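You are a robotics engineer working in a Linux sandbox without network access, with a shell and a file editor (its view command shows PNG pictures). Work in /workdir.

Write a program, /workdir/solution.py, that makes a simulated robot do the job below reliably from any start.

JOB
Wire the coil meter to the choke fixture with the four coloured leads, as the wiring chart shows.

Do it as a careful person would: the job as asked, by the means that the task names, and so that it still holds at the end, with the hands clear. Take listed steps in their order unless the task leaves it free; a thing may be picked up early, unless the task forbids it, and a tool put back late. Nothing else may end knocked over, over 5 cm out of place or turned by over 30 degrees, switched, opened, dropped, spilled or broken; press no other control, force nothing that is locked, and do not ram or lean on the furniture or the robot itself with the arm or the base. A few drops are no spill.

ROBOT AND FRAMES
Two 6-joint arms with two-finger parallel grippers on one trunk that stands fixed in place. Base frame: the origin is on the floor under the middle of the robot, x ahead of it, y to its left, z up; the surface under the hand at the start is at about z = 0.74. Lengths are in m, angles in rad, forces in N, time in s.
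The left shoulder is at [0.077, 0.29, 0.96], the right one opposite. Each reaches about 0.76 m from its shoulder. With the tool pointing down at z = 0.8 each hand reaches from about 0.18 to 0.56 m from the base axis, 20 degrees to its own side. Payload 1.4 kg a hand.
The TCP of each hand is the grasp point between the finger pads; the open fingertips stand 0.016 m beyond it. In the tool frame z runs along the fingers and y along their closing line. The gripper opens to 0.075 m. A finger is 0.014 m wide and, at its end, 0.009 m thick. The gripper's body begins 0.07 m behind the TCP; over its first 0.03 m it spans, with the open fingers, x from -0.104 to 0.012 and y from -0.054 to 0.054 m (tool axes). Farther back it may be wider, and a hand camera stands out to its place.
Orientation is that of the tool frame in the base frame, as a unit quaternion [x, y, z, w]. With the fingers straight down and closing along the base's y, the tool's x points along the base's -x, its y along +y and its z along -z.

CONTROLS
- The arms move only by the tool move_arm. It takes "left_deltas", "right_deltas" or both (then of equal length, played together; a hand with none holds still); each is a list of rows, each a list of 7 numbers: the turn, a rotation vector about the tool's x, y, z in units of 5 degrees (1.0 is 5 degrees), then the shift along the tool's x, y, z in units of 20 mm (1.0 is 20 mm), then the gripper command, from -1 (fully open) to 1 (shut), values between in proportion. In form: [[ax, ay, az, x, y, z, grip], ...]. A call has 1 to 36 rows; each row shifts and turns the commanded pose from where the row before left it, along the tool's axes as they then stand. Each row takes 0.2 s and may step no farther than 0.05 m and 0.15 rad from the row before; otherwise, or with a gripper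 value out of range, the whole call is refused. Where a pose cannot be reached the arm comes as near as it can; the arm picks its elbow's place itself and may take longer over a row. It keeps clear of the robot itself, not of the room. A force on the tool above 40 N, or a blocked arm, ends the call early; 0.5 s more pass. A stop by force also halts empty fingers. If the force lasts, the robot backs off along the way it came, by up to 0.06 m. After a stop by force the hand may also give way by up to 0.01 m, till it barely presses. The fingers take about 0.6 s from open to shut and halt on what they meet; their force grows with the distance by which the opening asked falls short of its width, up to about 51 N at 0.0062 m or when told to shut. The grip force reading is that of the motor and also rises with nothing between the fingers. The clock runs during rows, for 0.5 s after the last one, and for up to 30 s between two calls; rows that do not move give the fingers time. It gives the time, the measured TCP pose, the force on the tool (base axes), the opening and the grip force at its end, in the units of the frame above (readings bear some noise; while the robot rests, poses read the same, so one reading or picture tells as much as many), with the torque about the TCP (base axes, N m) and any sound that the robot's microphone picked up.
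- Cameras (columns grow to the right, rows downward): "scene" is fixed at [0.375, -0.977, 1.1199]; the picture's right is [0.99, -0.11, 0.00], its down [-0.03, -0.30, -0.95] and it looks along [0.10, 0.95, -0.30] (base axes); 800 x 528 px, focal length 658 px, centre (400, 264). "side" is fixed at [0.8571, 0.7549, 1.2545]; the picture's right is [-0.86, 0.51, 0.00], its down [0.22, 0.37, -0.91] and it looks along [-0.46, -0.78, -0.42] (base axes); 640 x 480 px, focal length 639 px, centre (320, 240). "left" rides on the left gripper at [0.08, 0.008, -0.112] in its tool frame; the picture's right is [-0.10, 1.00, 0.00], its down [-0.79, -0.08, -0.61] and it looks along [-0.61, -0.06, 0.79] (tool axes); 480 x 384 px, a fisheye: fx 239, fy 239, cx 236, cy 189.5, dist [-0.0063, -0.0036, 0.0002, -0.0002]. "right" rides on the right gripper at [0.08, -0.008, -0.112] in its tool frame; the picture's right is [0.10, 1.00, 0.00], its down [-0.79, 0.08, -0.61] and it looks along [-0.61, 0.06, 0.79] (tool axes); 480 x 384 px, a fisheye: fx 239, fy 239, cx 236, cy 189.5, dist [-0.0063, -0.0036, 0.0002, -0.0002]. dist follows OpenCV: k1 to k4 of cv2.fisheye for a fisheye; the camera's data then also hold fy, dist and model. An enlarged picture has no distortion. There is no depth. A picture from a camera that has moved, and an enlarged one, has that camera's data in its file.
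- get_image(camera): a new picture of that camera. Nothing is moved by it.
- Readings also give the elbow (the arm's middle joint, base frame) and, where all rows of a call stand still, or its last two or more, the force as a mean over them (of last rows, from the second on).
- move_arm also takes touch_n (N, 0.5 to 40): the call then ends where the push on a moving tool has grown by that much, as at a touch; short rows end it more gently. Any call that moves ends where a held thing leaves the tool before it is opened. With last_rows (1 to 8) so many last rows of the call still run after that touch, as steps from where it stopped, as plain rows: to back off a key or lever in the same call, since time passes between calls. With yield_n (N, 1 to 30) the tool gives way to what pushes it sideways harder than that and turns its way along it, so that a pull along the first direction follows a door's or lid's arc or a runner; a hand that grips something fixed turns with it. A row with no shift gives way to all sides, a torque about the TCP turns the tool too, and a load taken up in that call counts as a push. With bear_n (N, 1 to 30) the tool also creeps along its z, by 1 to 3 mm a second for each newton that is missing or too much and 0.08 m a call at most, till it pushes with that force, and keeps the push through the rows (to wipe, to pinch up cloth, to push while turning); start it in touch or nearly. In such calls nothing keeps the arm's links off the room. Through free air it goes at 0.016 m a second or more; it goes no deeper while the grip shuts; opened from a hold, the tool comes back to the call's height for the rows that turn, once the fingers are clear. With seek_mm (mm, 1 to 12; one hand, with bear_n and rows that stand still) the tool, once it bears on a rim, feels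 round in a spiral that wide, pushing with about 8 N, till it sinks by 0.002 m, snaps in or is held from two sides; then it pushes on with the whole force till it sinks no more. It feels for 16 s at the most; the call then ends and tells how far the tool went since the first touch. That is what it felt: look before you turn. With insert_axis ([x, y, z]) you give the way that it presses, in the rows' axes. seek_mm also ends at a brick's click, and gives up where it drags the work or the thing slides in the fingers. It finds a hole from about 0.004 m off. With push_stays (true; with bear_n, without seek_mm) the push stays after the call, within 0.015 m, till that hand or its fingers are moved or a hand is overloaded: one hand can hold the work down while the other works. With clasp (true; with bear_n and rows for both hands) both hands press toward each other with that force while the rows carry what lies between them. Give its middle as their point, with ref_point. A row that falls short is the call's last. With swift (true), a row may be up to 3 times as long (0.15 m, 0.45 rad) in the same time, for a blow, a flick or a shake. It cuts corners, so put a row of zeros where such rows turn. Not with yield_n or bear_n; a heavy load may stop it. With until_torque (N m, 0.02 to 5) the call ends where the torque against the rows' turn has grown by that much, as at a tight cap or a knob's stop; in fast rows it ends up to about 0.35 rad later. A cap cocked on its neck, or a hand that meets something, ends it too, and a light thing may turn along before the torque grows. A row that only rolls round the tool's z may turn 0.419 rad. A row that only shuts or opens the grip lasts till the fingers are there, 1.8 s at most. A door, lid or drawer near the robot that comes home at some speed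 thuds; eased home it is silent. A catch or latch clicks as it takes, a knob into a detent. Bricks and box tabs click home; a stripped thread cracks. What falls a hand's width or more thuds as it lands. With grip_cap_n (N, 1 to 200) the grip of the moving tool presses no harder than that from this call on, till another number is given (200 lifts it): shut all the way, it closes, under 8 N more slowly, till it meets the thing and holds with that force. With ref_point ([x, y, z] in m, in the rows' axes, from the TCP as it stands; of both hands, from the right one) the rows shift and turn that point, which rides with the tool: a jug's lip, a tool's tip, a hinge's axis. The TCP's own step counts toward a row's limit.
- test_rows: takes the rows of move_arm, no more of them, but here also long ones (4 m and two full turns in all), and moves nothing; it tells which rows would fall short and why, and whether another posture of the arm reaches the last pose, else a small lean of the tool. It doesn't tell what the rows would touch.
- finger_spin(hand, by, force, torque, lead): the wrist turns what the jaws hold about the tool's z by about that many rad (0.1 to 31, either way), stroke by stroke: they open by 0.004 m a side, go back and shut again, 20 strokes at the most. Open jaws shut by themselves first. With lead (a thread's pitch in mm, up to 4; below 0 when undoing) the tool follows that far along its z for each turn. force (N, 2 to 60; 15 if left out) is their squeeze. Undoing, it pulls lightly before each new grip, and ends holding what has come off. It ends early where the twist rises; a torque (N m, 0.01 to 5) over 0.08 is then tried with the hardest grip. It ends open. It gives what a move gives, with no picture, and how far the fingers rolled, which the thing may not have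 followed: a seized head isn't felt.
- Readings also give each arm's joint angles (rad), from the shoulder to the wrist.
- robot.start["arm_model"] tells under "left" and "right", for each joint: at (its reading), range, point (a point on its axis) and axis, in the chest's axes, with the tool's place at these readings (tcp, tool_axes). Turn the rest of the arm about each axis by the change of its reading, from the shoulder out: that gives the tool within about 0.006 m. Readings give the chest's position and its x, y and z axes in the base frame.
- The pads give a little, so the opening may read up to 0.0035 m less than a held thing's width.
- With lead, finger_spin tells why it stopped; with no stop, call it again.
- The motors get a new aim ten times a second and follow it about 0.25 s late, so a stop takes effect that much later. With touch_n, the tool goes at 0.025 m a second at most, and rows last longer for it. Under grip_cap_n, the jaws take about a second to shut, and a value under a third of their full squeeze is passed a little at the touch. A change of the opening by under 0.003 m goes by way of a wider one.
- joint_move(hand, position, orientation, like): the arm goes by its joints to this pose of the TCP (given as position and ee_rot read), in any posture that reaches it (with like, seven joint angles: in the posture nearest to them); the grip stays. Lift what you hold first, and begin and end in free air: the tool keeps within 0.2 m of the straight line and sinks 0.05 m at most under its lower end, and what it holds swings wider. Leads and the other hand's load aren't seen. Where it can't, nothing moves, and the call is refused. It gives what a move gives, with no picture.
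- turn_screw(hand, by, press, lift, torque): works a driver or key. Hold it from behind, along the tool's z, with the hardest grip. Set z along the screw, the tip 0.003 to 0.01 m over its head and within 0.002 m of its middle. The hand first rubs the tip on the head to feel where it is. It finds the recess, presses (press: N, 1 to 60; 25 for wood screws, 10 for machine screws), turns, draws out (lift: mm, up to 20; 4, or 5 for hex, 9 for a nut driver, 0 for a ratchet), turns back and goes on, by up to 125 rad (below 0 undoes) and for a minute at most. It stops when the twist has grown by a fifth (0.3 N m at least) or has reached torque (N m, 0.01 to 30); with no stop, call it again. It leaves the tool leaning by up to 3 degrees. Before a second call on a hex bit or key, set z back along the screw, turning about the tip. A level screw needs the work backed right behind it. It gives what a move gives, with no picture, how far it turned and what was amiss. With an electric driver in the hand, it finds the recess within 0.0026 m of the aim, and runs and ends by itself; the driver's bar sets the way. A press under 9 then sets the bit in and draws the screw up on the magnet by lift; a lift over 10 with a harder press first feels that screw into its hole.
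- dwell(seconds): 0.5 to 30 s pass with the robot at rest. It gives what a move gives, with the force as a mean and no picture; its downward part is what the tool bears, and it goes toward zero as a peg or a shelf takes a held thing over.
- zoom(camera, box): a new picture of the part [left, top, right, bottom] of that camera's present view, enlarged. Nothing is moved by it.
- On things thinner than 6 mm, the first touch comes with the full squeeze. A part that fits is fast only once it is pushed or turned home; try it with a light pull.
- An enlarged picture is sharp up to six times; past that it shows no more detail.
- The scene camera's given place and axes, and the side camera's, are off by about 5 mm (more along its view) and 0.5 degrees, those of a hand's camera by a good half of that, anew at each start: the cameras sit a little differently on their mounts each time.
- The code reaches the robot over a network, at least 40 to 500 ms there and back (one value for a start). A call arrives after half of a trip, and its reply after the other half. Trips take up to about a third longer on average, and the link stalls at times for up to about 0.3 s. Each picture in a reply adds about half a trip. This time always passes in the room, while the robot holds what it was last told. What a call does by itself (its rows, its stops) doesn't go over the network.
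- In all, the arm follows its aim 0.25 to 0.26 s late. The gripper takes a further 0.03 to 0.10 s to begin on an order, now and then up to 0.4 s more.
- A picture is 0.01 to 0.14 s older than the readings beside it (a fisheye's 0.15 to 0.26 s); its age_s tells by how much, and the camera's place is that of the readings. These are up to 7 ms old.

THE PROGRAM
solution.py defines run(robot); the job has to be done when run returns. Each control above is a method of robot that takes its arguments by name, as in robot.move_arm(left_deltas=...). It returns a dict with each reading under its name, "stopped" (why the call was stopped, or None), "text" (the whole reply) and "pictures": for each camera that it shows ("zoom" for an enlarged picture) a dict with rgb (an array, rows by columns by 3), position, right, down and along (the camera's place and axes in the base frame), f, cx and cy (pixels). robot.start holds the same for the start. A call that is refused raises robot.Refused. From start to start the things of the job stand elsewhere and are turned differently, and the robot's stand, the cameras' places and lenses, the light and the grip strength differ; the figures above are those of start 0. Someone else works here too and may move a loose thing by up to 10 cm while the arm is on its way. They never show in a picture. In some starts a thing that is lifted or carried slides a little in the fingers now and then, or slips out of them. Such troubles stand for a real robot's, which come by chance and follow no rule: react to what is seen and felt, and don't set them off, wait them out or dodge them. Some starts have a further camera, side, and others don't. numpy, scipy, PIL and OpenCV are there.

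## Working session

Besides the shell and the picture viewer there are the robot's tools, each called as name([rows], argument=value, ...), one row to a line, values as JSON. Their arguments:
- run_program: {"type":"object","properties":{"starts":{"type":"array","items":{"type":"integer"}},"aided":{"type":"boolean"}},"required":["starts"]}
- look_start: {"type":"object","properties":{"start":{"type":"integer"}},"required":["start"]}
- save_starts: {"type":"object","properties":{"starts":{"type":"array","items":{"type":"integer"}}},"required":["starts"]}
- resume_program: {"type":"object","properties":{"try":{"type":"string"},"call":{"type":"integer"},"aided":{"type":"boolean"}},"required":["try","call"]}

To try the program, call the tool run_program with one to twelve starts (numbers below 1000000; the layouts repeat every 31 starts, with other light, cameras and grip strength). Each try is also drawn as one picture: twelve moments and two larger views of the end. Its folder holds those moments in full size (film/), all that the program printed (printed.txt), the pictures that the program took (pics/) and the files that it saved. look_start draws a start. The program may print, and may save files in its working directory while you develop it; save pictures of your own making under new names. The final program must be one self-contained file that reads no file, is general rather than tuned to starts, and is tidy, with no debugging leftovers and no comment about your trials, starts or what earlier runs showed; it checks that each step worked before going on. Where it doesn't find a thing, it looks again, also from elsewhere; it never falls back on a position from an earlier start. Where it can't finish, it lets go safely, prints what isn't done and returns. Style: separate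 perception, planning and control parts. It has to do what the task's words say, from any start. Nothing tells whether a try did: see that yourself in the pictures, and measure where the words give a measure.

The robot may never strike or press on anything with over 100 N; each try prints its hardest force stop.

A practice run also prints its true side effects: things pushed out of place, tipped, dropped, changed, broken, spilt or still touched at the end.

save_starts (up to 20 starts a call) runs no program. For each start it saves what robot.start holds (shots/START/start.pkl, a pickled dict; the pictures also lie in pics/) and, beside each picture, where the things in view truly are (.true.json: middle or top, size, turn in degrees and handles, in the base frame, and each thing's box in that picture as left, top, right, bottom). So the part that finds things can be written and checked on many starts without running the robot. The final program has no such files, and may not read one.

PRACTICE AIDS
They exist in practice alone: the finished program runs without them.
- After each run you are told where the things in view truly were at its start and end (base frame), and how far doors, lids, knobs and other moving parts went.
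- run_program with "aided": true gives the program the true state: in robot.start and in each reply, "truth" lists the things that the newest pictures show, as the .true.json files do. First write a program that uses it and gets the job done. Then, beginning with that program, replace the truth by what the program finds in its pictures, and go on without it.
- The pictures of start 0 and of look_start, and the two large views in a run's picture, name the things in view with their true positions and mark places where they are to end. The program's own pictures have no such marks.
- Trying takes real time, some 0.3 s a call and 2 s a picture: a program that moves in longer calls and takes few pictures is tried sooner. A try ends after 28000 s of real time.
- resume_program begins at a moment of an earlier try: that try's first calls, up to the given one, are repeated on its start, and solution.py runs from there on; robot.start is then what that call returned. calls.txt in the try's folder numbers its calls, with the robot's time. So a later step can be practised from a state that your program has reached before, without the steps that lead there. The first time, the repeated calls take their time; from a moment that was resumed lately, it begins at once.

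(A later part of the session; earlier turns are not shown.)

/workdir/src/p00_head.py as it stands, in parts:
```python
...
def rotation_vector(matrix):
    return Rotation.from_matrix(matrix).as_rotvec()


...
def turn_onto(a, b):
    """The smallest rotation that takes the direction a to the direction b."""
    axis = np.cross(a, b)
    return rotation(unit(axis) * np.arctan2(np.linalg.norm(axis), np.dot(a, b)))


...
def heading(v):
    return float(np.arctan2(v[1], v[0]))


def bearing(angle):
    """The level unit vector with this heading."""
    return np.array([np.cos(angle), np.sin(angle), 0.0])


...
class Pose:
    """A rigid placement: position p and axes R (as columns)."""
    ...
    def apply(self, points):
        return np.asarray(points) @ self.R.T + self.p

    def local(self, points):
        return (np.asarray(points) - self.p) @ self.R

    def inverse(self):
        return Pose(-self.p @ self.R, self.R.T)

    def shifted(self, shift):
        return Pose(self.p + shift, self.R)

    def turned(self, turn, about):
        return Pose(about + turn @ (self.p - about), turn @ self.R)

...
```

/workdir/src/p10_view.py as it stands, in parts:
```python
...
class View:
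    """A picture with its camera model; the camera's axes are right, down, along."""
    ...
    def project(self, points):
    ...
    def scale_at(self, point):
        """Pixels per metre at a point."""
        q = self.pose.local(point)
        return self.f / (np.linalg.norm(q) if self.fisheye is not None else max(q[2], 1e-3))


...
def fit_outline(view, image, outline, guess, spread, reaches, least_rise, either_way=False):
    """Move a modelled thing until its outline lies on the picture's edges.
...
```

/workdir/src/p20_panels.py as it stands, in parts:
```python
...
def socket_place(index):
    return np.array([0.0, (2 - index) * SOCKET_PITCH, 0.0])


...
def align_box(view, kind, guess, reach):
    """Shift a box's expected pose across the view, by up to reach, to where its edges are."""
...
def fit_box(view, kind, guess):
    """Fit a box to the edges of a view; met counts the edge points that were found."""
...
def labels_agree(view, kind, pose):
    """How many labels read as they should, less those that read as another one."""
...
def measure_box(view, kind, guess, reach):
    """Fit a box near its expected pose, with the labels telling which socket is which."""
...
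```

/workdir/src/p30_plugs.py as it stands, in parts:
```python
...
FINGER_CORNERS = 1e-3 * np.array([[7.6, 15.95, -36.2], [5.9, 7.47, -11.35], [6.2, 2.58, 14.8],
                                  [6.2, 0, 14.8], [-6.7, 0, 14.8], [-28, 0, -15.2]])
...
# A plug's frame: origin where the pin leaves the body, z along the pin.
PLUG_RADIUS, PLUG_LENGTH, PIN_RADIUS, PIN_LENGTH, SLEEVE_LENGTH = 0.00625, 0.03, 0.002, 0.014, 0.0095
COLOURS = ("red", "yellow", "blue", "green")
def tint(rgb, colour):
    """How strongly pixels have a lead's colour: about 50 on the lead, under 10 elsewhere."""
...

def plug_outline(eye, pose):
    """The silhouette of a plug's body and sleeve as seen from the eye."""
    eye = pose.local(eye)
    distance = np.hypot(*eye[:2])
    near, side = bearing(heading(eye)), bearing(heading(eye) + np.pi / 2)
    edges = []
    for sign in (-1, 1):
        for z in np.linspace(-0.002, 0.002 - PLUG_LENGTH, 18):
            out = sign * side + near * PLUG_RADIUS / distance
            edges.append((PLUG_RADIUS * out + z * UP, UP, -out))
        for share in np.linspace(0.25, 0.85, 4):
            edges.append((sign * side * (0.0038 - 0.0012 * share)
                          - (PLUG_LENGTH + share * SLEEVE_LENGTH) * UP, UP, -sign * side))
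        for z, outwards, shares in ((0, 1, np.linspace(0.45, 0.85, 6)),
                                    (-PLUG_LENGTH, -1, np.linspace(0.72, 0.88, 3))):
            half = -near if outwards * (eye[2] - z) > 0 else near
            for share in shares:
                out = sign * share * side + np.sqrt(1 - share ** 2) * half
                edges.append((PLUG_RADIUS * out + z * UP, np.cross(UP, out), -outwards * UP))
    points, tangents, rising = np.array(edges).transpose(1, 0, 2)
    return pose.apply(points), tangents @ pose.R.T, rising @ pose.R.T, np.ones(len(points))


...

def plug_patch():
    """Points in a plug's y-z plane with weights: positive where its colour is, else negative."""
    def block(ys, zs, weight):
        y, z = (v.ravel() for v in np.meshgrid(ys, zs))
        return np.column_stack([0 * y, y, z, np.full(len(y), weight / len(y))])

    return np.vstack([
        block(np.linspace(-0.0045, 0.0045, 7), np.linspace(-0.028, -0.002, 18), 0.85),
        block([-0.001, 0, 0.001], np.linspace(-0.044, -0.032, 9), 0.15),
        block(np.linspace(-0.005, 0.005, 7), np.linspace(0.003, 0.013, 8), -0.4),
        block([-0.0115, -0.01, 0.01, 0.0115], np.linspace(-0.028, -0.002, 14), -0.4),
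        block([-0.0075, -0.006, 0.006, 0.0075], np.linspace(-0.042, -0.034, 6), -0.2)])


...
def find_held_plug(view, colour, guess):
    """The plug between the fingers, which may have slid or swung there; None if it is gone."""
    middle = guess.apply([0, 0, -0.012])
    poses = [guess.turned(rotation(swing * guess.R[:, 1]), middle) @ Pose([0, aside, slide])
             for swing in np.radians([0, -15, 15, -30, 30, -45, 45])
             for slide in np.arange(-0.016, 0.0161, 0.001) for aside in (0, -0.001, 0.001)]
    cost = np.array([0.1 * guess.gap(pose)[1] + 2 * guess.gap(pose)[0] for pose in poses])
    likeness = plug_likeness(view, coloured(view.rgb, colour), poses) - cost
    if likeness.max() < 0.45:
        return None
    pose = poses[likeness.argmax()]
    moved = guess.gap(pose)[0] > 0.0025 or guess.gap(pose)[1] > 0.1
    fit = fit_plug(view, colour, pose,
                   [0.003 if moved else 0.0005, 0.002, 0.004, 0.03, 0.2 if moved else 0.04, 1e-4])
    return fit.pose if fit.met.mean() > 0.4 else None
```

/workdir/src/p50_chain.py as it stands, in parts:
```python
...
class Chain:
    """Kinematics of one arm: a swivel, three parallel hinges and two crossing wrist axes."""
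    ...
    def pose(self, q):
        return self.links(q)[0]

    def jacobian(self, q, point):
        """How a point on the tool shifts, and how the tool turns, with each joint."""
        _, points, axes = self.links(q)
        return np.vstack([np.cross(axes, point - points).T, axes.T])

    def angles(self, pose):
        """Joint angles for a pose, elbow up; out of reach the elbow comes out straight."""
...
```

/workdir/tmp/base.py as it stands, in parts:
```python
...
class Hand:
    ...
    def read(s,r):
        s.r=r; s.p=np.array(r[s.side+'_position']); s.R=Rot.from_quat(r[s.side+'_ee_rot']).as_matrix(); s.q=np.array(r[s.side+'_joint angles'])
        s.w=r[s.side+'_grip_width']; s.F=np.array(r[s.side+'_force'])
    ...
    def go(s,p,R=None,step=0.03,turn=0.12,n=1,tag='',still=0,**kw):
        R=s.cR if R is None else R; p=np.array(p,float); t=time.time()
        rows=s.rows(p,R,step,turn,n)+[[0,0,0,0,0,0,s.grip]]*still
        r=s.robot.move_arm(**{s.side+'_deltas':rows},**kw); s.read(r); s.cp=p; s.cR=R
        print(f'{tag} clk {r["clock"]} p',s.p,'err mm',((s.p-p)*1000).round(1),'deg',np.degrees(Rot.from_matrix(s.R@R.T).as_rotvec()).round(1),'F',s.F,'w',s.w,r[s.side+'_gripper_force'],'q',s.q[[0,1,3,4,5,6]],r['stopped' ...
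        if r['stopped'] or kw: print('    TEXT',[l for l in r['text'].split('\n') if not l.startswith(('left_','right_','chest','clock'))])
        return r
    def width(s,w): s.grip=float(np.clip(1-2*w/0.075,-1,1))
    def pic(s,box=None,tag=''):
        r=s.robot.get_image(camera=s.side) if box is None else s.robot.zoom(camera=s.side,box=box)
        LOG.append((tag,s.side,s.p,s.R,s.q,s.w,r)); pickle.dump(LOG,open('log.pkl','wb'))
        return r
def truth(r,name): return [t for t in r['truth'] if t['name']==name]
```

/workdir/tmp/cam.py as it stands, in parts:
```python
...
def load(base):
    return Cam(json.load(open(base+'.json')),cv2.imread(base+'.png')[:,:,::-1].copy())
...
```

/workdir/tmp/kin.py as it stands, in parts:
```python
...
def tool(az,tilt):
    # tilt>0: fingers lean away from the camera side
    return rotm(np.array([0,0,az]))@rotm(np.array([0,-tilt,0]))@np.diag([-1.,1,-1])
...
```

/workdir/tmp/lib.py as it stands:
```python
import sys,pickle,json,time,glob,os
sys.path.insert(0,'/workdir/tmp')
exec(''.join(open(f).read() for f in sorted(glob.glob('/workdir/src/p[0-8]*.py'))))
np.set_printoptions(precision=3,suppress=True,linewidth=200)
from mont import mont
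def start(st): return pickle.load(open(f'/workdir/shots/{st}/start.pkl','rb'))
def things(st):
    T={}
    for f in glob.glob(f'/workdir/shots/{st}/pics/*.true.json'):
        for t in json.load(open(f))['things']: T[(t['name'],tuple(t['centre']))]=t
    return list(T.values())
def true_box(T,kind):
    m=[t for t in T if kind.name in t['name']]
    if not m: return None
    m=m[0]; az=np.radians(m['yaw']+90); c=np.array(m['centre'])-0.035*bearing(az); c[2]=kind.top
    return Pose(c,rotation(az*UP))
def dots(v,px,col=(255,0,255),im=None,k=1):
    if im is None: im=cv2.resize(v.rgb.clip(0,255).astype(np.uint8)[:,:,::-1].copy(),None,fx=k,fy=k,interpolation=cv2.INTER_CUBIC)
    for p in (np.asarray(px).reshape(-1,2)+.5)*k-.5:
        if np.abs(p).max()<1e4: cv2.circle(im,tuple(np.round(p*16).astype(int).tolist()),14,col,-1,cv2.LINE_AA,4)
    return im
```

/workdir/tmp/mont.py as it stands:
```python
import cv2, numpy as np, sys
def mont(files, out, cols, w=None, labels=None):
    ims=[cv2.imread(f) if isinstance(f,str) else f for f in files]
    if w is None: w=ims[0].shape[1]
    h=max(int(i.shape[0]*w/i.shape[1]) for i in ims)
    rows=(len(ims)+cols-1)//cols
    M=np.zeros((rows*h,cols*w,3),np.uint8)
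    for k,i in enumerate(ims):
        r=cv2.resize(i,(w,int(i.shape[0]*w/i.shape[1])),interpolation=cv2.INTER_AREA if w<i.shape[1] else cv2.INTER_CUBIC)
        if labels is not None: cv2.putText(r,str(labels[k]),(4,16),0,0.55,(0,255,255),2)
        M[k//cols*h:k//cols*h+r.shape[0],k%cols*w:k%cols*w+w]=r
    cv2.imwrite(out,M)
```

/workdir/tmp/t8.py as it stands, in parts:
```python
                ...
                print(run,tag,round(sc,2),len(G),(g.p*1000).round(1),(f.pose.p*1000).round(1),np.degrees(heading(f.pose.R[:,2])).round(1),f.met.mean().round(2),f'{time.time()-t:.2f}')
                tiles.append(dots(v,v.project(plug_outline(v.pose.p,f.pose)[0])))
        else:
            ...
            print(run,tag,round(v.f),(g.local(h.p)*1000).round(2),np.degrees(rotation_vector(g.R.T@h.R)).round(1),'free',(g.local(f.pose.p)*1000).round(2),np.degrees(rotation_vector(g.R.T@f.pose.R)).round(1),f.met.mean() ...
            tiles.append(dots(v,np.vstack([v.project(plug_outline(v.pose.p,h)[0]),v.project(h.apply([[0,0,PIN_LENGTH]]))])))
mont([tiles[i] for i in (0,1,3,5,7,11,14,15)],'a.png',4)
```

View /workdir/tmp/a.png

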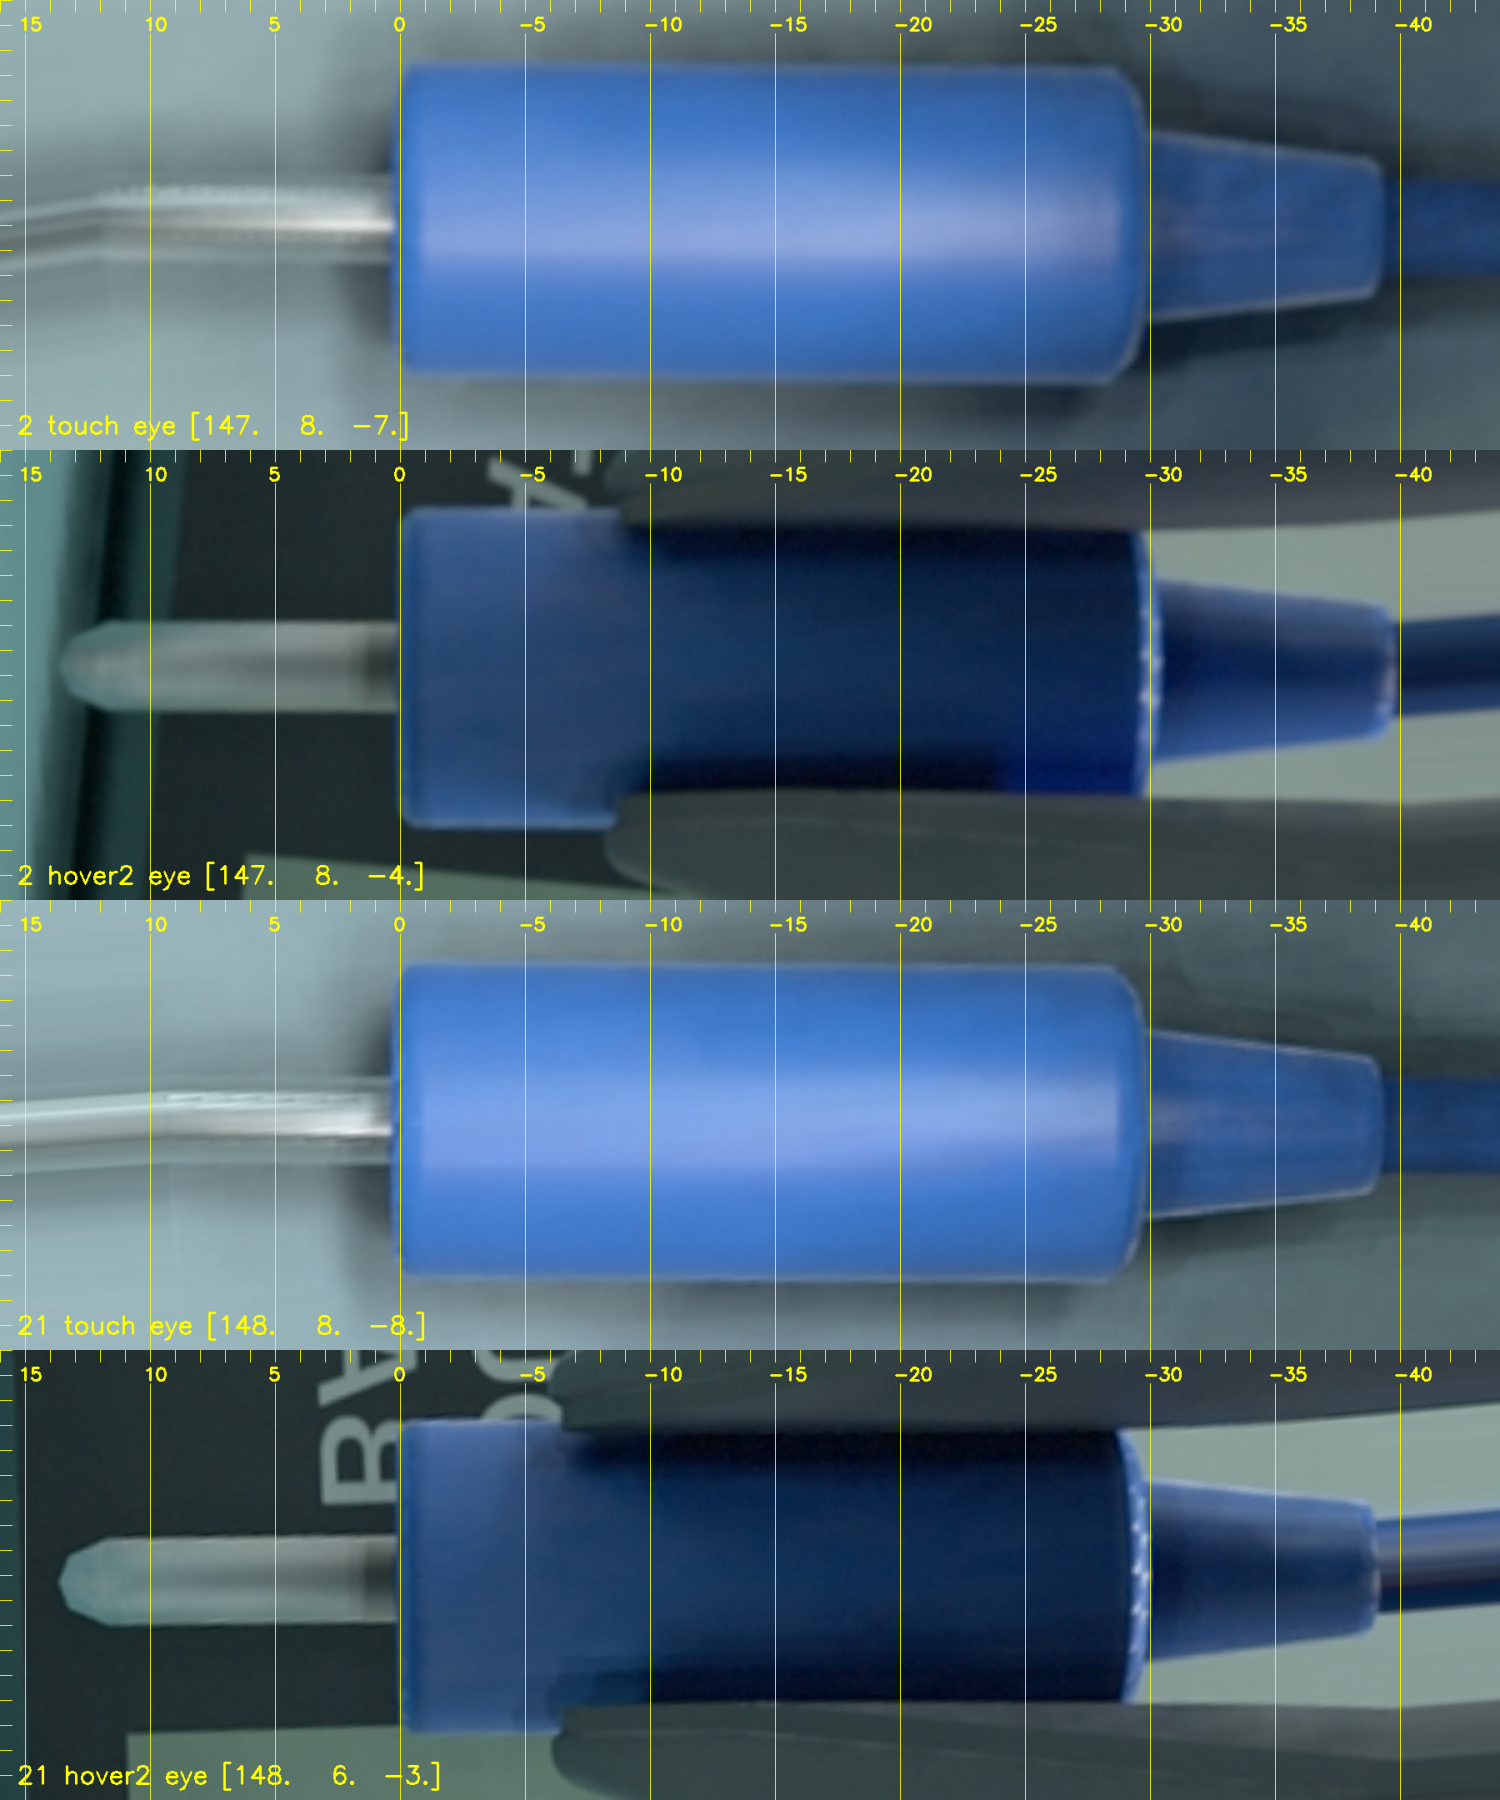

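```bash
cd /workdir; python - <<'EOF'
s=open('/workdir/src/p30_plugs.py').read()
s=s.replace("PLUG_RADIUS, PLUG_LENGTH, PIN_RADIUS, PIN_LENGTH, SLEEVE_LENGTH = 0.00625, 0.03, 0.002, 0.014, 0.0095",
"PLUG_RADIUS, PLUG_LENGTH, SLEEVE_LENGTH = 0.0063, 0.0291, 0.0097\nPIN_RADIUS, PIN_LENGTH = 0.0018, 0.0135")
a=s.index('def plug_outline'); b=s.index('def plug_patch')
s=s[:a]+'''def plug_outline(eye, pose, bare, with_pin):
    """A plug's silhouette as seen from the eye; its body's sides show for the length bare."""
    eye = pose.local(eye)
    distance = np.hypot(*eye[:2])
    near, side = bearing(heading(eye)), bearing(heading(eye) + np.pi / 2)
    edges = []
    for sign in (-1, 1):
        across = sign * side
        edges += [(PLUG_RADIUS * (across + near * PLUG_RADIUS / distance) - z * UP, UP, -across)
                  for z in np.arange(0.0015, bare - 0.001, 0.001)]
        edges += [(across * (0.00385 - 0.00115 * share) - (PLUG_LENGTH + share * SLEEVE_LENGTH) * UP,
                   UP, -across) for share in np.linspace(0.25, 0.85, 6)]
        if with_pin:
            edges += [(PIN_RADIUS * across + z * UP, UP, -across) for z in np.linspace(0.003, 0.01, 6)]
        for z, outwards, shares in ((0, 1, np.linspace(0.42, 0.8, 6)),
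                                    (-PLUG_LENGTH, -1, np.linspace(0.68, 0.78, 3))):
            half = -near if outwards * (eye[2] - z) > 0 else near
            for share in shares:
                out = share * across + np.sqrt(1 - share ** 2) * half
                edges.append((0.92 * PLUG_RADIUS * out + z * UP, np.cross(UP, out), -outwards * UP))
    points, tangents, rising = np.array(edges).transpose(1, 0, 2)
    return pose.apply(points), tangents @ pose.R.T, rising @ pose.R.T, np.ones(len(points))


def fit_plug(view, colour, guess, spread, bare=PLUG_LENGTH):
    """Fit a plug to its colour's edges first, and then to the sharper edges of brightness."""
    scale = view.scale_at(guess.p)
    wide = max(3.0, 0.0022 * scale)
    fit = fit_outline(view, tint(view.rgb, colour),
                      lambda pose: plug_outline(view.pose.p, pose, bare, False),
                      guess, spread, [wide, 0.7 * wide, max(0.4 * wide, 2.5), 2.5], 2.0)
    if scale < 3000:
        return fit
    brightness = 50 * np.log(view.rgb @ np.float32([0.3, 0.59, 0.11]) + 15)
    sharp = fit_outline(view, brightness, lambda pose: plug_outline(view.pose.p, pose, bare, True),
                        fit.pose, np.minimum(spread, [0.0006] * 3 + [0.02] * 3), [2.5, 2, 1.5], 2.5,
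                        either_way=True)
    return fit._replace(pose=sharp.pose)


'''+s[b:]
a=s.index('    fit = fit_plug(view, colour, pose,')
s=s[:a]+'''    eye, tip = pose.local([view.pose.p, FINGER_CORNERS[4]])
    bare = -(eye + (tip - eye) * eye[0] / (eye[0] - tip[0]))[2] - 0.0005
    spread = [0.003 if moved else 0.0005, 0.002, 0.004, 0.03, 0.2 if moved else 0.04, 1e-4]
    fit = fit_plug(view, colour, pose, spread, min(bare, PLUG_LENGTH))
    return fit.pose if fit.met.mean() > 0.4 else None
'''
open('/workdir/src/p30_plugs.py','w').write(s)
EOF
cd tmp; sed -i 's/plug_outline(v.pose.p,f.pose)/plug_outline(v.pose.p,f.pose,PLUG_LENGTH,True)/; s/plug_outline(v.pose.p,h)/plug_outline(v.pose.p,h,0.007,True)/; s/f=fit_plug(v,.blue.,h,\[.01,.002,.004,.03,.2,1e-4\])/f=fit_plug(v,"blue",h,[.01,.002,.004,.03,.2,1e-4],0.0065)/' t8.py; python t8.py | tail -21
cd ..; cat > solution.py <<'EOF'
import sys; sys.path.insert(0,'/workdir/tmp')
from base import *
from lib import *
K=np.array([80,80,80,10,10,10.])
def run(robot):
    sys.stdout=open('log.txt','w')
    T=robot.start; H=Hand(robot,'left'); H.grip=1.0
    d=start(2); C=Chain(d['arm_model']['left'],Pose(d['chest position'],np.array(d['chest axes']).T))
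    H.cp=np.array([0.395,0.1285,0.833]); H.cR=tool(0,np.radians(60))
    a=np.radians(60); z=np.array([np.sin(a),0,np.cos(a)]); x=np.array([np.cos(a),0,-np.sin(a)])
    S={'plug':Pose(np.array([-0.0067,0,0.0148])+0.0063*x+0.019*z,np.column_stack([x,np.cross(z,x),z])),'box':true_box(things(2),METER)}
    def now(): return Pose(H.p,H.R)
    def look(tag):
        r=H.pic([156,75,316,235],tag=tag); v=View(r['pictures']['zoom']); v.pose=now().inverse()@v.pose; v.pose.p=np.array([80.9,7.8,-111.3])/1000
        h=find_held_plug(v,'blue',S['plug']) if H.w<0.02 else None
        if h is not None: S['plug']=h
        v.pose=now()@v.pose; b=measure_box(v,METER,S['box'],0.02)
        if b is not None: S['box']=b.pose
        P=S['box'].inverse()@now()@S['plug']
        print('LOOK',tag,None if b is None else b.met,h is not None,'tip',((P.apply([0,0,PIN_LENGTH])-socket_place(3))*1000).round(2),'axis',np.degrees(P.R[:2,2]).round(1),[(t['centre'],t['tilt']) for t in truth(r,'blue plug') if t['centre'][2]>0.77],flush=True)
    def aim(height):
        P=now()@S['plug']; down=-S['box'].R[:,2]
        G=now().turned(turn_onto(P.R[:,2],down),P.p)
        return G.shifted(S['box'].apply(socket_place(3)+[0,0,height+PIN_LENGTH])-P.p)
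    rows=[]
    def send(qc,tag,n=1):
        c=C.pose(qc); r=H.go(c.p,c.R,tag=tag,n=n)
        q=C.angles(now()); tau=C.jacobian(q,H.p).T@np.r_[H.F,r['left_torque']]
        print('     dq',((qc-q)*1000).round(0),'tau',tau.round(2),flush=True)
        rows.append((qc,q,tau)); pickle.dump(rows,open('rows.pkl','wb'))
    def cmd(): return C.angles(Pose(H.cp,H.cR))
    def settle(G,tag):
        send(cmd()+C.angles(G)-C.angles(now()),tag)
    look('start')
    for k in range(3):
        G=aim(0.003); settle(G,'align'); print('   left',((H.p-G.p)*1000).round(1))
        if k!=1: look('align')
    bias=cmd()-C.angles(now()); G0=aim(0.0); down=-S['box'].R[:,2]
    def press(depth,F,tag):
        G=G0.shifted(depth*down); q=C.angles(G)
        send(q+0.5*bias+C.jacobian(q,(G@S['plug']).p)[:3].T@F/K,tag,n=3)
        P=G0@S['plug']; print('     moved',((now()@S['plug']).apply([0,0,PIN_LENGTH])-P.apply([0,0,PIN_LENGTH]))*1000,np.degrees(rotation_vector(H.R@G0.R.T)).round(1))
    for depth,f in ((0.003,0.5),(0.006,2),(0.01,4),(0.0135,6),(0.0135,9),(0.0135,12)):
        press(depth,f*down,f'press {f}'); look(f'press {f}')
    for F in ([0,3,-3],[0,-3,-3],[3,0,-3],[-3,0,-3],[0,0,0],[0,0,2],[0,0,4],[0,0,0]):
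        press(0.0135,np.array(F,float),f'push {F}')
    look('pulled')
    H.width(0.03); H.go(H.cp,tag='open',still=1)
    H.go(H.cp-0.04*H.cR[:,2],tag='back')
    look('back')
    robot.get_image(camera='side')
EOF
```

```text
004_start2 above 1.0 1 [247.3 369.  746.3] [247.5 369.9 755.1] -174.6 1.0 0.13
004_start2 low 0.95 2 [250.2 365.4 746.3] [248.3 365.8 752.8] -173.5 0.87 0.10
004_start2 touch 0.96 1 [248.9 364.7 746.3] [248.2 365.7 752.6] -173.5 0.87 0.09
004_start2 closed 914 [-0.2   0.67  0.34] [ 0.4 -0.3 -0. ] free [-0.42  0.48  0.09] [ 0.3 -3.6 -0. ] 0.87 0.26
004_start2 lifted 914 [-0.39  0.43  0.34] [-0.   1.4  0. ] free [-1.55  0.31  0.2 ] [-0.1 -1.1 -0. ] 0.84 0.26
004_start2 hover 392 [0.22 0.76 0.98] [ 0.6 -1.1  0. ] free [ 2.68 -0.24  1.14] [0.6 4.  0. ] 0.74 0.27
004_start2 hover2 392 [0.19 0.35 0.68] [-0.7 -0.7  0. ] free [2.18 0.42 0.55] [-1.5  7.1 -0.1] 0.89 0.26
004_start2 hover2 1086 [ 0.09 -0.09  0.38] [ 0.2  0.4 -0. ] free [6.33 0.19 0.81] [-0.5 10.3  0. ] 0.68 0.27
004_start21 above 1.0 2 [277.8 321.4 746.3] [277.6 320.9 753.8] -178.5 1.0 0.11
004_start21 low 1.0 4 [278.3 324.  746.3] [278.8 323.3 752.1] -178.7 0.93 0.07
004_start21 touch 1.0 2 [278.3 325.1 746.3] [278.9 324.7 751.7] -178.6 0.94 0.06
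004_start21 closed 914 [-0.77  0.83 -1.23] [-0.9  2.1  0. ] free [-2.48  0.55 -1.27] [-0.4  0.9  0. ] 1.0 0.27
004_start21 lifted 914 [-0.99  0.38 -1.15] [-0.9  1.7  0. ] free [-2.27  0.22 -1.21] [-0.7  0.5  0. ] 0.97 0.30
004_start21 hover 392 [-0.12  0.77 -0.79] [-0.9  1.   0. ] free [-0.44  0.68 -0.79] [-1.   1.1  0. ] 1.0 0.26
004_start21 hover2 392 [-0.23  0.11 -1.17] [ 0.1  1.6 -0. ] free [-0.64  0.08 -1.5 ] [-0.2  7.   0. ] 0.92 0.29
004_start21 hover2 1086 [-0.46  0.38 -1.43] [-0.4  2.3  0. ] free [-0.8   0.38 -1.65] [-0.4  5.1 -0. ] 0.87 0.30
006_start2 start 646 [0.28 0.04 0.46] [ 0.3  0.2 -0. ] free [2.   0.02 0.26] [-0.2  6.7  0. ] 0.89 0.27
006_start2 tilt 646 [0.55 0.17 0.52] [ 0.1 -0.8  0. ] free [5.08 0.31 0.46] [-0.   4.5  0. ] 0.84 0.25
006_start2 align 646 [0.58 0.75 0.59] [ 0.2 -0.4 -0. ] free [5.17 0.88 0.5 ] [-0.6  4.5  0. ] 0.79 0.24
006_start2 seek 646 [-0.1   0.31  0.59] [ 0.   1.2 -0. ] free [1.75 0.29 0.35] [-0.4  6.   0. ] 0.89 0.23
006_start2 rest 646 [-0.17  0.35  0.58] [ 0.   1.1 -0. ] free [1.73 0.31 0.31] [-0.4  6.3  0. ] 0.89 0.24
```

resume_program(try="004_start2", call=28, aided=true)

```text
start 2: the program ran to its end; ended at 56 s after 31 calls; force stops 0; side effects: none; picture: runs/007_start2/film.png
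truly, at the start (base frame, m): red lead middle [0.395, -0.214, 0.743]; red plug middle [0.262, -0.137, 0.746], turned -95.0 degrees; red plug middle [0.258, -0.181, 0.746], turned -95.0 degrees; yellow lead middle [0.459, 0.512, 0.743]; yellow plug middle [0.306, 0.493, 0.746], turned -75.0 degrees; yellow plug middle [0.318, 0.45, 0.746], turned -75.0 degrees; blue lead middle [0.415, 0.35, 0.743]; blue plug middle [0.262, 0.367, 0.746], turned -88.0 degrees; blue plug middle [0.263, 0.323, 0.746], turned -88.0 degrees; green lead middle [0.489, -0.43, 0.743]; green plug middle [0.345, -0.374, 0.746], turned -103.0 degrees; green plug middle [0.335, -0.417, 0.746], turned -103.0 degrees; choke fixture middle [0.395, -0.07, 0.771], turned -91.0 degrees; coil meter middle [0.438, 0.165, 0.794], turned -90.0 degrees
truly, at the end (base frame, m): red lead middle [0.395, -0.214, 0.743]; red plug middle [0.262, -0.137, 0.746], turned -95.0 degrees; red plug middle [0.258, -0.181, 0.746], turned -95.0 degrees; yellow lead middle [0.459, 0.512, 0.743]; yellow plug middle [0.306, 0.493, 0.746], turned -75.0 degrees; yellow plug middle [0.318, 0.45, 0.746], turned -75.0 degrees; blue lead middle [0.437, 0.27, 0.766]; blue plug middle [0.41, 0.114, 0.794], turned -57.0 degrees; blue plug middle [0.262, 0.317, 0.747], turned -110.0 degrees; green lead middle [0.489, -0.43, 0.743]; green plug middle [0.345, -0.374, 0.746], turned -103.0 degrees; green plug middle [0.335, -0.417, 0.746], turned -103.0 degrees; coil meter middle [0.438, 0.165, 0.794], turned -90.0 degrees; choke fixture middle [0.395, -0.07, 0.771], turned -91.0 degrees; wiring chart middle [0.698, -0.148, 0.873], turned -78.0 degrees
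```

```bash
cd /workdir; grep -v TEXT runs/007_start2/log.txt | sed 's/ q \[.*\]//' | cut -c1-200
```

```text
LOOK start None True tip [ 2.71 -1.05  9.64] axis [-0.4 -0. ] [([0.409, 0.129, 0.822], 5)]
align clk 27.0 p [0.392 0.129 0.825] err mm [ 0.2 -0.2 -1.4] deg [-0.1  0.2  0.1] F [ 0.8 -0.2  1. ] w 0.0109 55.9 None 4.4s
     dq [ 1. -6.  2. -0.  1. -4.] tau [-0.06 -0.38 -0.5  -0.21  0.04 -0.03]
   left [-0.9  0.3 -0.6]
LOOK align 77 True tip [0.44 7.39 1.27] axis [0.9 4. ] [([0.406, 0.132, 0.815], 5)]
align clk 28.5 p [0.391 0.126 0.824] err mm [-1.2  1.1 -5. ] deg [0.9 0.5 0.3] F [-0.2  0.5 -1.6] w 0.0109 56.3 None 3.1s
     dq [ -4. -17.   4.  -3. -11.  -1.] tau [-0.16  0.62  0.62  0.33  0.02 -0.01]
   left [-1.3  1.3 -3.6]
align clk 29.4 p [0.393 0.124 0.827] err mm [-0.9  0.9 -4.9] deg [1.  0.4 0.2] F [-0.4  0.4 -1.4] w 0.0109 56.0 None 3.0s
     dq [ -5. -19.   5.  -2. -14.   3.] tau [-0.1   0.56  0.6   0.31  0.01  0.01]
   left [ 0.3 -0.1  0.1]
LOOK align 185 True tip [-2.86 -2.58  3.2 ] axis [-0.5  1. ] [([0.405, 0.125, 0.817], 2)]
press 0.5 clk 31.4 p [0.396 0.124 0.824] err mm [ 2.7 -3.1  3.3] deg [-0.2 -0.9  0.3] F [-1.8  1.4  2.8] w 0.0109 56.0 None 5.0s
     dq [ -8.  -3.   9.   8. -15.  -2.] tau [-0.17 -0.67  0.12 -0.08  0.25 -0.04]
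     moved [ 1.535 -3.245  0.258] [-0.4 -0.5  0. ]
LOOK press 0.5 173 True tip [ 1.46 -3.69  0.45] axis [ 1.3 -0.5] [([0.409, 0.125, 0.814], 1)]
press 2 clk 33.3 p [0.397 0.124 0.823] err mm [ 9.7 -6.2 13.2] deg [-1.5 -3.1  0.4] F [-1.7  0.   5.6] w 0.0109 55.8 None 3.6s
     dq [ -5.   9.  10.  42. -16.   4.] tau [ 0.31 -1.74 -0.95 -0.65  0.1   0.  ]
     moved [ 2.871 -4.198 -0.35 ] [-0.7 -1.  -0.3]
LOOK press 2 162 True tip [ 3.38 -4.49  0.33] axis [ 2.3 -1. ] [([0.411, 0.124, 0.814], 0)]
press 4 clk 35.3 p [0.398 0.123 0.822] err mm [ 18.6 -10.5  25.8] deg [-2.9 -6.   1.1] F [-3.9  1.7  9.4] w 0.0109 56.3 None 4.5s
     dq [ -7.  25.  15.  75. -35.   3.] tau [ 0.1  -2.71 -0.89 -0.85  0.46 -0.08]
     moved [ 3.88  -5.026 -1.358] [-0.8 -1.5 -0.1]
LOOK press 4 162 True tip [ 4.72 -4.93  0.2 ] axis [ 3.1 -1.1] [([0.412, 0.124, 0.814], 1)]
press 6 clk 37.3 p [0.399 0.123 0.821] err mm [ 28.  -14.4  37.8] deg [-4.2 -8.9  1.7] F [-4.6  2.1 11.8] w 0.0103 56.0 None 5.1s
     dq [ -6.  40.  19. 113. -50.   8.] tau [ 0.12 -3.47 -1.22 -1.16  0.58 -0.15]
     moved [ 5.083 -5.22  -2.068] [-0.8 -2.  -0. ]
LOOK press 6 None True tip [ 5.8  -5.04 -0.53] axis [ 2.7 -1.2] [([0.413, 0.124, 0.814], 1)]
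press 9 clk 39.4 p [0.4   0.123 0.82 ] err mm [ 42.5 -20.7  50.1] deg [ -6.1 -12.6   2.5] F [-2.2  0.7 13.1] w 0.0102 56.3 None 5.5s
     dq [ -4.  43.  30. 170. -69.   9.] tau [ 0.1  -4.38 -2.68 -1.88  0.57  0.01]
     moved [ 6.281 -4.968 -3.149] [-0.8 -2.1  0.1]
LOOK press 9 None True tip [ 6.63 -5.03 -0.95] axis [ 0.3 -1. ] [([0.414, 0.124, 0.814], 3)]
press 12 clk 41.3 p [0.4   0.123 0.818] err mm [ 56.2 -27.6  60.6] deg [ -7.8 -15.8   3.2] F [-2.   1.3 15.5] w 0.0102 55.6 None 4.0s
     dq [ -2.  53.  41. 212. -83.   8.] tau [-0.09 -5.23 -3.24 -2.26  0.74 -0.04]
     moved [ 5.515 -4.579 -5.139] [-0.6 -1.7  0.1]
LOOK press 12 None True tip [ 6.02 -4.44 -2.51] axis [-0.1 -0.8] [([0.415, 0.123, 0.814], 4)]
push [0, 3, -3] clk 43.2 p [0.402 0.124 0.821] err mm [ 22.7 -27.8  30.4] deg [-6.5 -7.  -1.2] F [-3.6 -1.9  6. ] w 0.0102 56.3 None 4.1s
     dq [-17.  20.  26. 112.  13. -13.] tau [ 1.33 -2.02 -1.06 -0.85 -0.33  0.2 ]
     moved [ 8.543 -3.603 -2.1  ] [-0.9 -2.4  0.7]
push [0, -3, -3] clk 44.5 p [0.402 0.118 0.822] err mm [15.6  4.7 17.9] deg [ 0.  -4.8  3.2] F [-3.5  3.4  4.3] w 0.0103 55.6 None 4.4s
     dq [  4.  12.   8.  53. -72.  16.] tau [-0.6  -0.86  0.73  0.04  0.63 -0.19]
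     moved [  8.01  -10.052  -1.124] [-1.9 -2.5 -0.2]
push [3, 0, -3] clk 45.8 p [0.404 0.121 0.822] err mm [ 8.1 -8.3 12.5] deg [-1.8 -3.   0.1] F [-2.1 -0.5  3.9] w 0.0103 56.1 None 4.2s
     dq [-10.   6.   8.  46. -13.  -1.] tau [ 0.56 -1.16 -0.47 -0.39 -0.07  0.04]
     moved [10.385 -6.798 -1.3  ] [-1.7 -2.7  0.6]
push [-3, 0, -3] clk 47.1 p [0.402 0.119 0.821] err mm [ 31.7 -17.2  36. ] deg [-5.1 -8.9  1.9] F [ 1.5 -0.4  6. ] w 0.0103 56.0 None 2.6s
     dq [ -2.  18.  33. 127. -43.  -2.] tau [-0.11 -2.44 -2.25 -1.32  0.26  0.01]
     moved [ 8.264 -8.972 -2.061] [-1.6 -2.4  0. ]
push [0, 0, 0] clk 48.4 p [0.403 0.12  0.823] err mm [ 7.7 -5.2  9.9] deg [-1.4 -2.4  0.6] F [-0.3  0.5  2.6] w 0.0103 56.2 None 3.7s
     dq [ -5.   3.  11.  32. -16.  -3.] tau [-0.11 -0.87 -0.51 -0.37  0.19 -0.06]
     moved [ 9.825 -7.934 -0.503] [-1.9 -2.6  0.4]
push [0, 0, 2] clk 49.7 p [0.404 0.121 0.823] err mm [ 0.8 -0.2 -0.9] deg [ 0.2 -0.   0.4] F [-0.7 -0.4 -1.1] w 0.0103 56.1 None 3.3s
     dq [ -3.  -7.   6.  -3. -10.  -3.] tau [ 0.26  0.39  0.37  0.19 -0.12  0.02]
     moved [10.79  -7.297 -0.187] [-1.9 -2.7  0.7]
push [0, 0, 4] clk 51.1 p [0.409 0.117 0.83 ] err mm [-1.9 -0.5 -5.4] deg [ 0.8  0.8 -0. ] F [ 0.2 -0.6  0.7] w 0.0103 55.6 None 5.6s
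     dq [ -7. -14.   7. -14.  -7.  -2.] tau [ 0.14 -0.26 -0.33 -0.14 -0.04  0.02]
     moved [ 16.377 -12.372   7.183] [-2.9 -4.2  0.7]
push [0, 0, 0] clk 52.5 p [0.404 0.12  0.823] err mm [ 7.9 -5.4  9.7] deg [-1.5 -2.5  0.5] F [0.7 1.1 0.1] w 0.0103 56.1 None 6.2s
     dq [ -3.  -0.   9.  41. -12.  -2.] tau [-0.46 -0.11 -0.08 -0.09  0.21 -0.06]
     moved [10.077 -8.264 -0.67 ] [-2.1 -2.7  0.3]
LOOK pulled None True tip [10.54 -8.44  1.51] axis [ 0.7 -2.3] [([0.417, 0.121, 0.814], 5)]
open clk 54.4 p [0.402 0.121 0.82 ] err mm [ 5.9 -4.5  7.3] deg [-0.9 -1.8  0.3] F [ 0.5 -0.1  0.8] w 0.0296 0.0 None 8.0s
back clk 55.4 p [0.363 0.126 0.83 ] err mm [ 1.7 -1.6 -2.6] deg [-0.  -0.1  0. ] F [ 1.8  0.1 -1.3] w 0.0296 0.0 None 4.3s
LOOK back 191 False tip [-31.13  -0.19   7.18] axis [-1.9 -0.7] [([0.41, 0.114, 0.794], 90)]
```

```bash
cd /workdir/tmp; cat > t10.py <<'EOF'
from lib import *
tiles=[]
L=pickle.load(open('../runs/007_start2/log.pkl','rb'))[:4]+[x for x in pickle.load(open('../runs/004_start2/log.pkl','rb')) if x[0].startswith('hover') and 'zoom' in x[-1]['pictures']][:2]+[x for x in pickle.load(open('../runs/004_start21/log.pkl','rb')) if x[0].startswith('hover') and 'zoom' in x[-1]['pictures']][:2]
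prev=None
for k,(tag,side,p,R,q,w,r) in enumerate(L):
    v=View(r['pictures']['zoom']); tb=true_box(things(2 if k<6 else 21),METER)
    if k==0:
        v0=View(L[5][-1]['pictures']['zoom']); prev=fit_box(v0,METER,align_box(v0,METER,tb,0.02)).pose
    g=align_box(v,METER,prev if k<4 else tb,0.02); f=fit_box(v,METER,g)
    print(tag,f.met,labels_agree(v,METER,f.pose),((f.pose.p-tb.p)*1000).round(1),np.degrees(rotation_vector(f.pose.R@tb.R.T)).round(1),(np.sqrt(np.diag(f.doubt))*[1e3,1e3,1e3,57,57,57]).round(2))
    tiles.append(dots(v,v.project(f.pose.apply(BOX_EDGES[METER][0]))))
mont(tiles,'a.png',4)
EOF
python t10.py
```

```text
start 171 2 [-1.3 -4.5 -1.5] [-5.1 -0.3  3.2] [0.17 0.04 0.04 0.04 0.05 0.11]
align 177 2 [-1.7 -5.2 -1. ] [-5.1 -0.3  3.1] [0.17 0.05 0.04 0.04 0.05 0.12]
align 185 1 [-1.6 -3.9 -1.5] [-5.1 -0.1  3.3] [0.16 0.04 0.04 0.04 0.05 0.12]
press 0.5 173 1 [-1.7 -3.8 -1.9] [-5.1  0.   3.1] [0.17 0.05 0.04 0.04 0.05 0.13]
hover 131 1 [-1.4 -8.3 -1.3] [-5.  -0.2  3.1] [0.3  0.06 0.12 0.11 0.15 0.26]
hover2 241 3 [-1.4 -5.8 -1.4] [-5.1 -0.4  2.9] [0.15 0.04 0.04 0.04 0.07 0.13]
hover 121 0 [ 1.1  2.4 -3.4] [ 1.6  0.9 -2.8] [0.19 0.06 0.08 0.11 0.3  0.28]
hover2 228 3 [ 1.8  2.2 -3. ] [ 1.6  1.7 -2.7] [0.16 0.05 0.04 0.04 0.07 0.13]
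```

View /workdir/tmp/a.png

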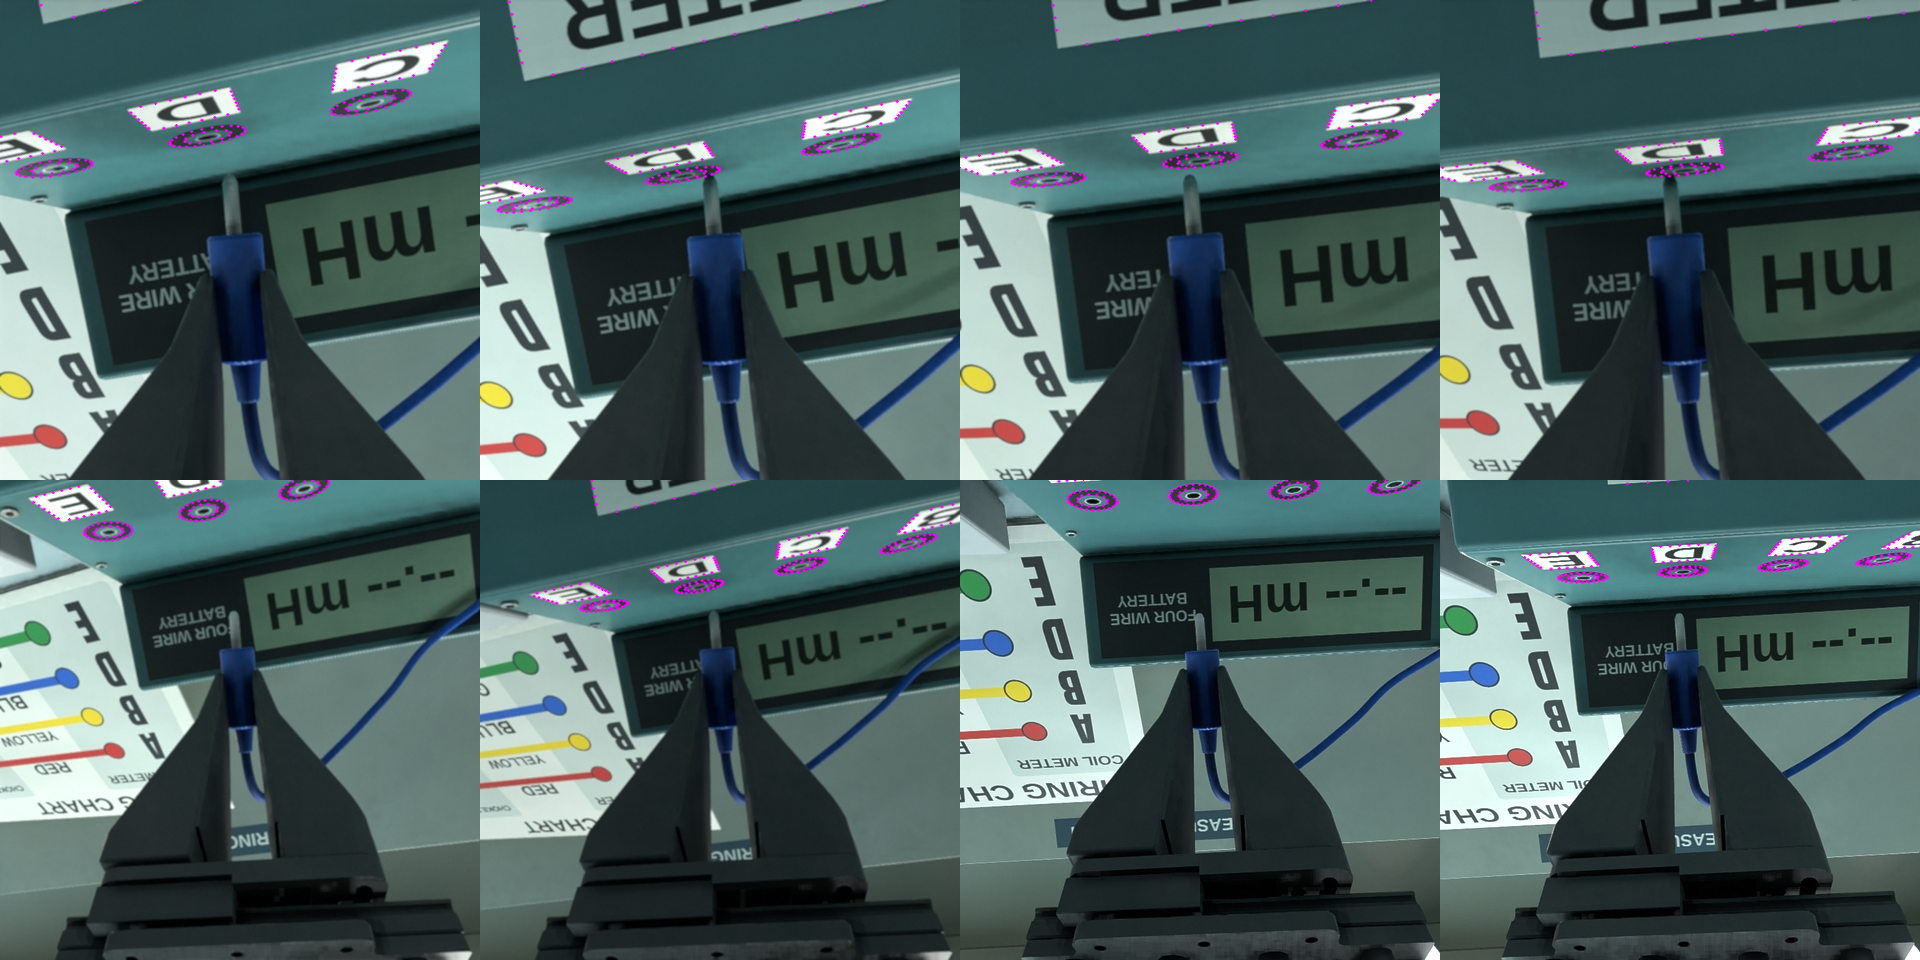

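```bash
cd /workdir/tmp; cat > t11.py <<'EOF'
from lib import *
d=start(2); print({k:v for k,v in d['pictures']['left'].items() if k!='rgb'})
def tp(p,R): return Pose(p,R)
M0=Pose(d['left_position'],Rotation.from_quat(d['left_ee_rot']).as_matrix()).inverse()@View(d['pictures']['left']).pose
print(M0.p,M0.R)
for run in ('004_start2','007_start2'):
  for tag,side,p,R,q,w,r in pickle.load(open(f'../runs/{run}/log.pkl','rb')):
    pic=list(r['pictures'].values())[0]; M=Pose(p,R).inverse()@View(pic).pose
    print(tag,((M.p-M0.p)*1000).round(1),np.degrees(rotation_vector(M.R@M0.R.T)).round(2),pic.get('age_s'))
print({k:v for k,v in pic.items() if k!='rgb'},r['text'])
EOF
python t11.py
```

```text
{'position': array([0.206, 0.179, 1.1  ]), 'right': array([ 0.097,  0.995, -0.004]), 'down': array([ 0.787, -0.074,  0.612]), 'along': array([ 0.609, -0.063, -0.791]), 'f': 239.0, 'cx': 236.0, 'cy': 189.5, 'fy': 239.0, 'dist': array([-0.006, -0.004,  0.   , -0.   ]), 'model': 'fisheye', 'age_s': 0.233}
[ 0.081  0.008 -0.111] [[-0.097 -0.787 -0.609]
 [ 0.995 -0.078 -0.058]
 [-0.002 -0.611  0.791]]
above [-0.2  0.2  0.2] [ 0.11  0.01 -0.01] 0.227
above [-0.2  0.2  0.2] [ 0.12  0.01 -0.02] 0.226
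low [0.1 0.3 0.1] [-0.01  0.03 -0.01] 0.233
touch [-0.2  0.1  0.4] [ 0.05  0.02 -0.08] 0.223
closed [-0.2 -0.   0.3] [-0.    0.03 -0.04] 0.212
lifted [-0.1  0.1  0.4] [ 0.11 -0.01 -0.13] 0.214
hover [ 0.   0.1 -1. ] [0.04 0.08 0.1 ] 0.227
hover [ 0.1  0.1 -0.9] [0.05 0.09 0.11] 0.205
hover2 [ 0.3 -0.5 -1.7] [ 0.27 -0.06  0.23] 0.21
hover2 [ 0.5 -0.2 -1.1] [ 0.14 -0.02  0.17] 0.232
start [ 0.2  0.1 -1. ] [ 0.18 -0.04  0.08] 0.224
align [ 0.2  0.  -1.1] [ 0.   -0.01  0.08] 0.206
align [-0.   0.2 -1. ] [0.09 0.06 0.1 ] 0.218
press 0.5 [ 0.2  0.1 -1.1] [ 0.11 -0.    0.1 ] 0.229
press 2 [ 0.1 -0.  -1.2] [ 0.08 -0.03  0.03] 0.204
press 4 [-0.2  0.1 -1.2] [ 0.06 -0.04  0.1 ] 0.231
press 6 [ 0.1 -0.1 -1. ] [ 0.03 -0.01  0.06] 0.212
press 9 [ 0.  -0.  -1.1] [ 0.14 -0.02  0.04] 0.206
press 12 [ 0.1 -0.4 -1.3] [ 0.13 -0.08  0.05] 0.224
pulled [ 0.3 -0.4 -1.6] [-0.    0.04  0.06] 0.22
back [ 0.2  0.1 -0.8] [ 0.06 -0.01  0.05] 0.223
{'position': array([0.225, 0.133, 0.815]), 'right': array([ 0.045,  0.999, -0.009]), 'down': array([-0.14 ,  0.015,  0.99 ]), 'along': array([ 0.989, -0.043,  0.14 ]), 'f': 631.2, 'cx': 239.8, 'cy': 348.2, 'age_s': 0.223} 2.64 times; it has an f, cx and cy of its own
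```

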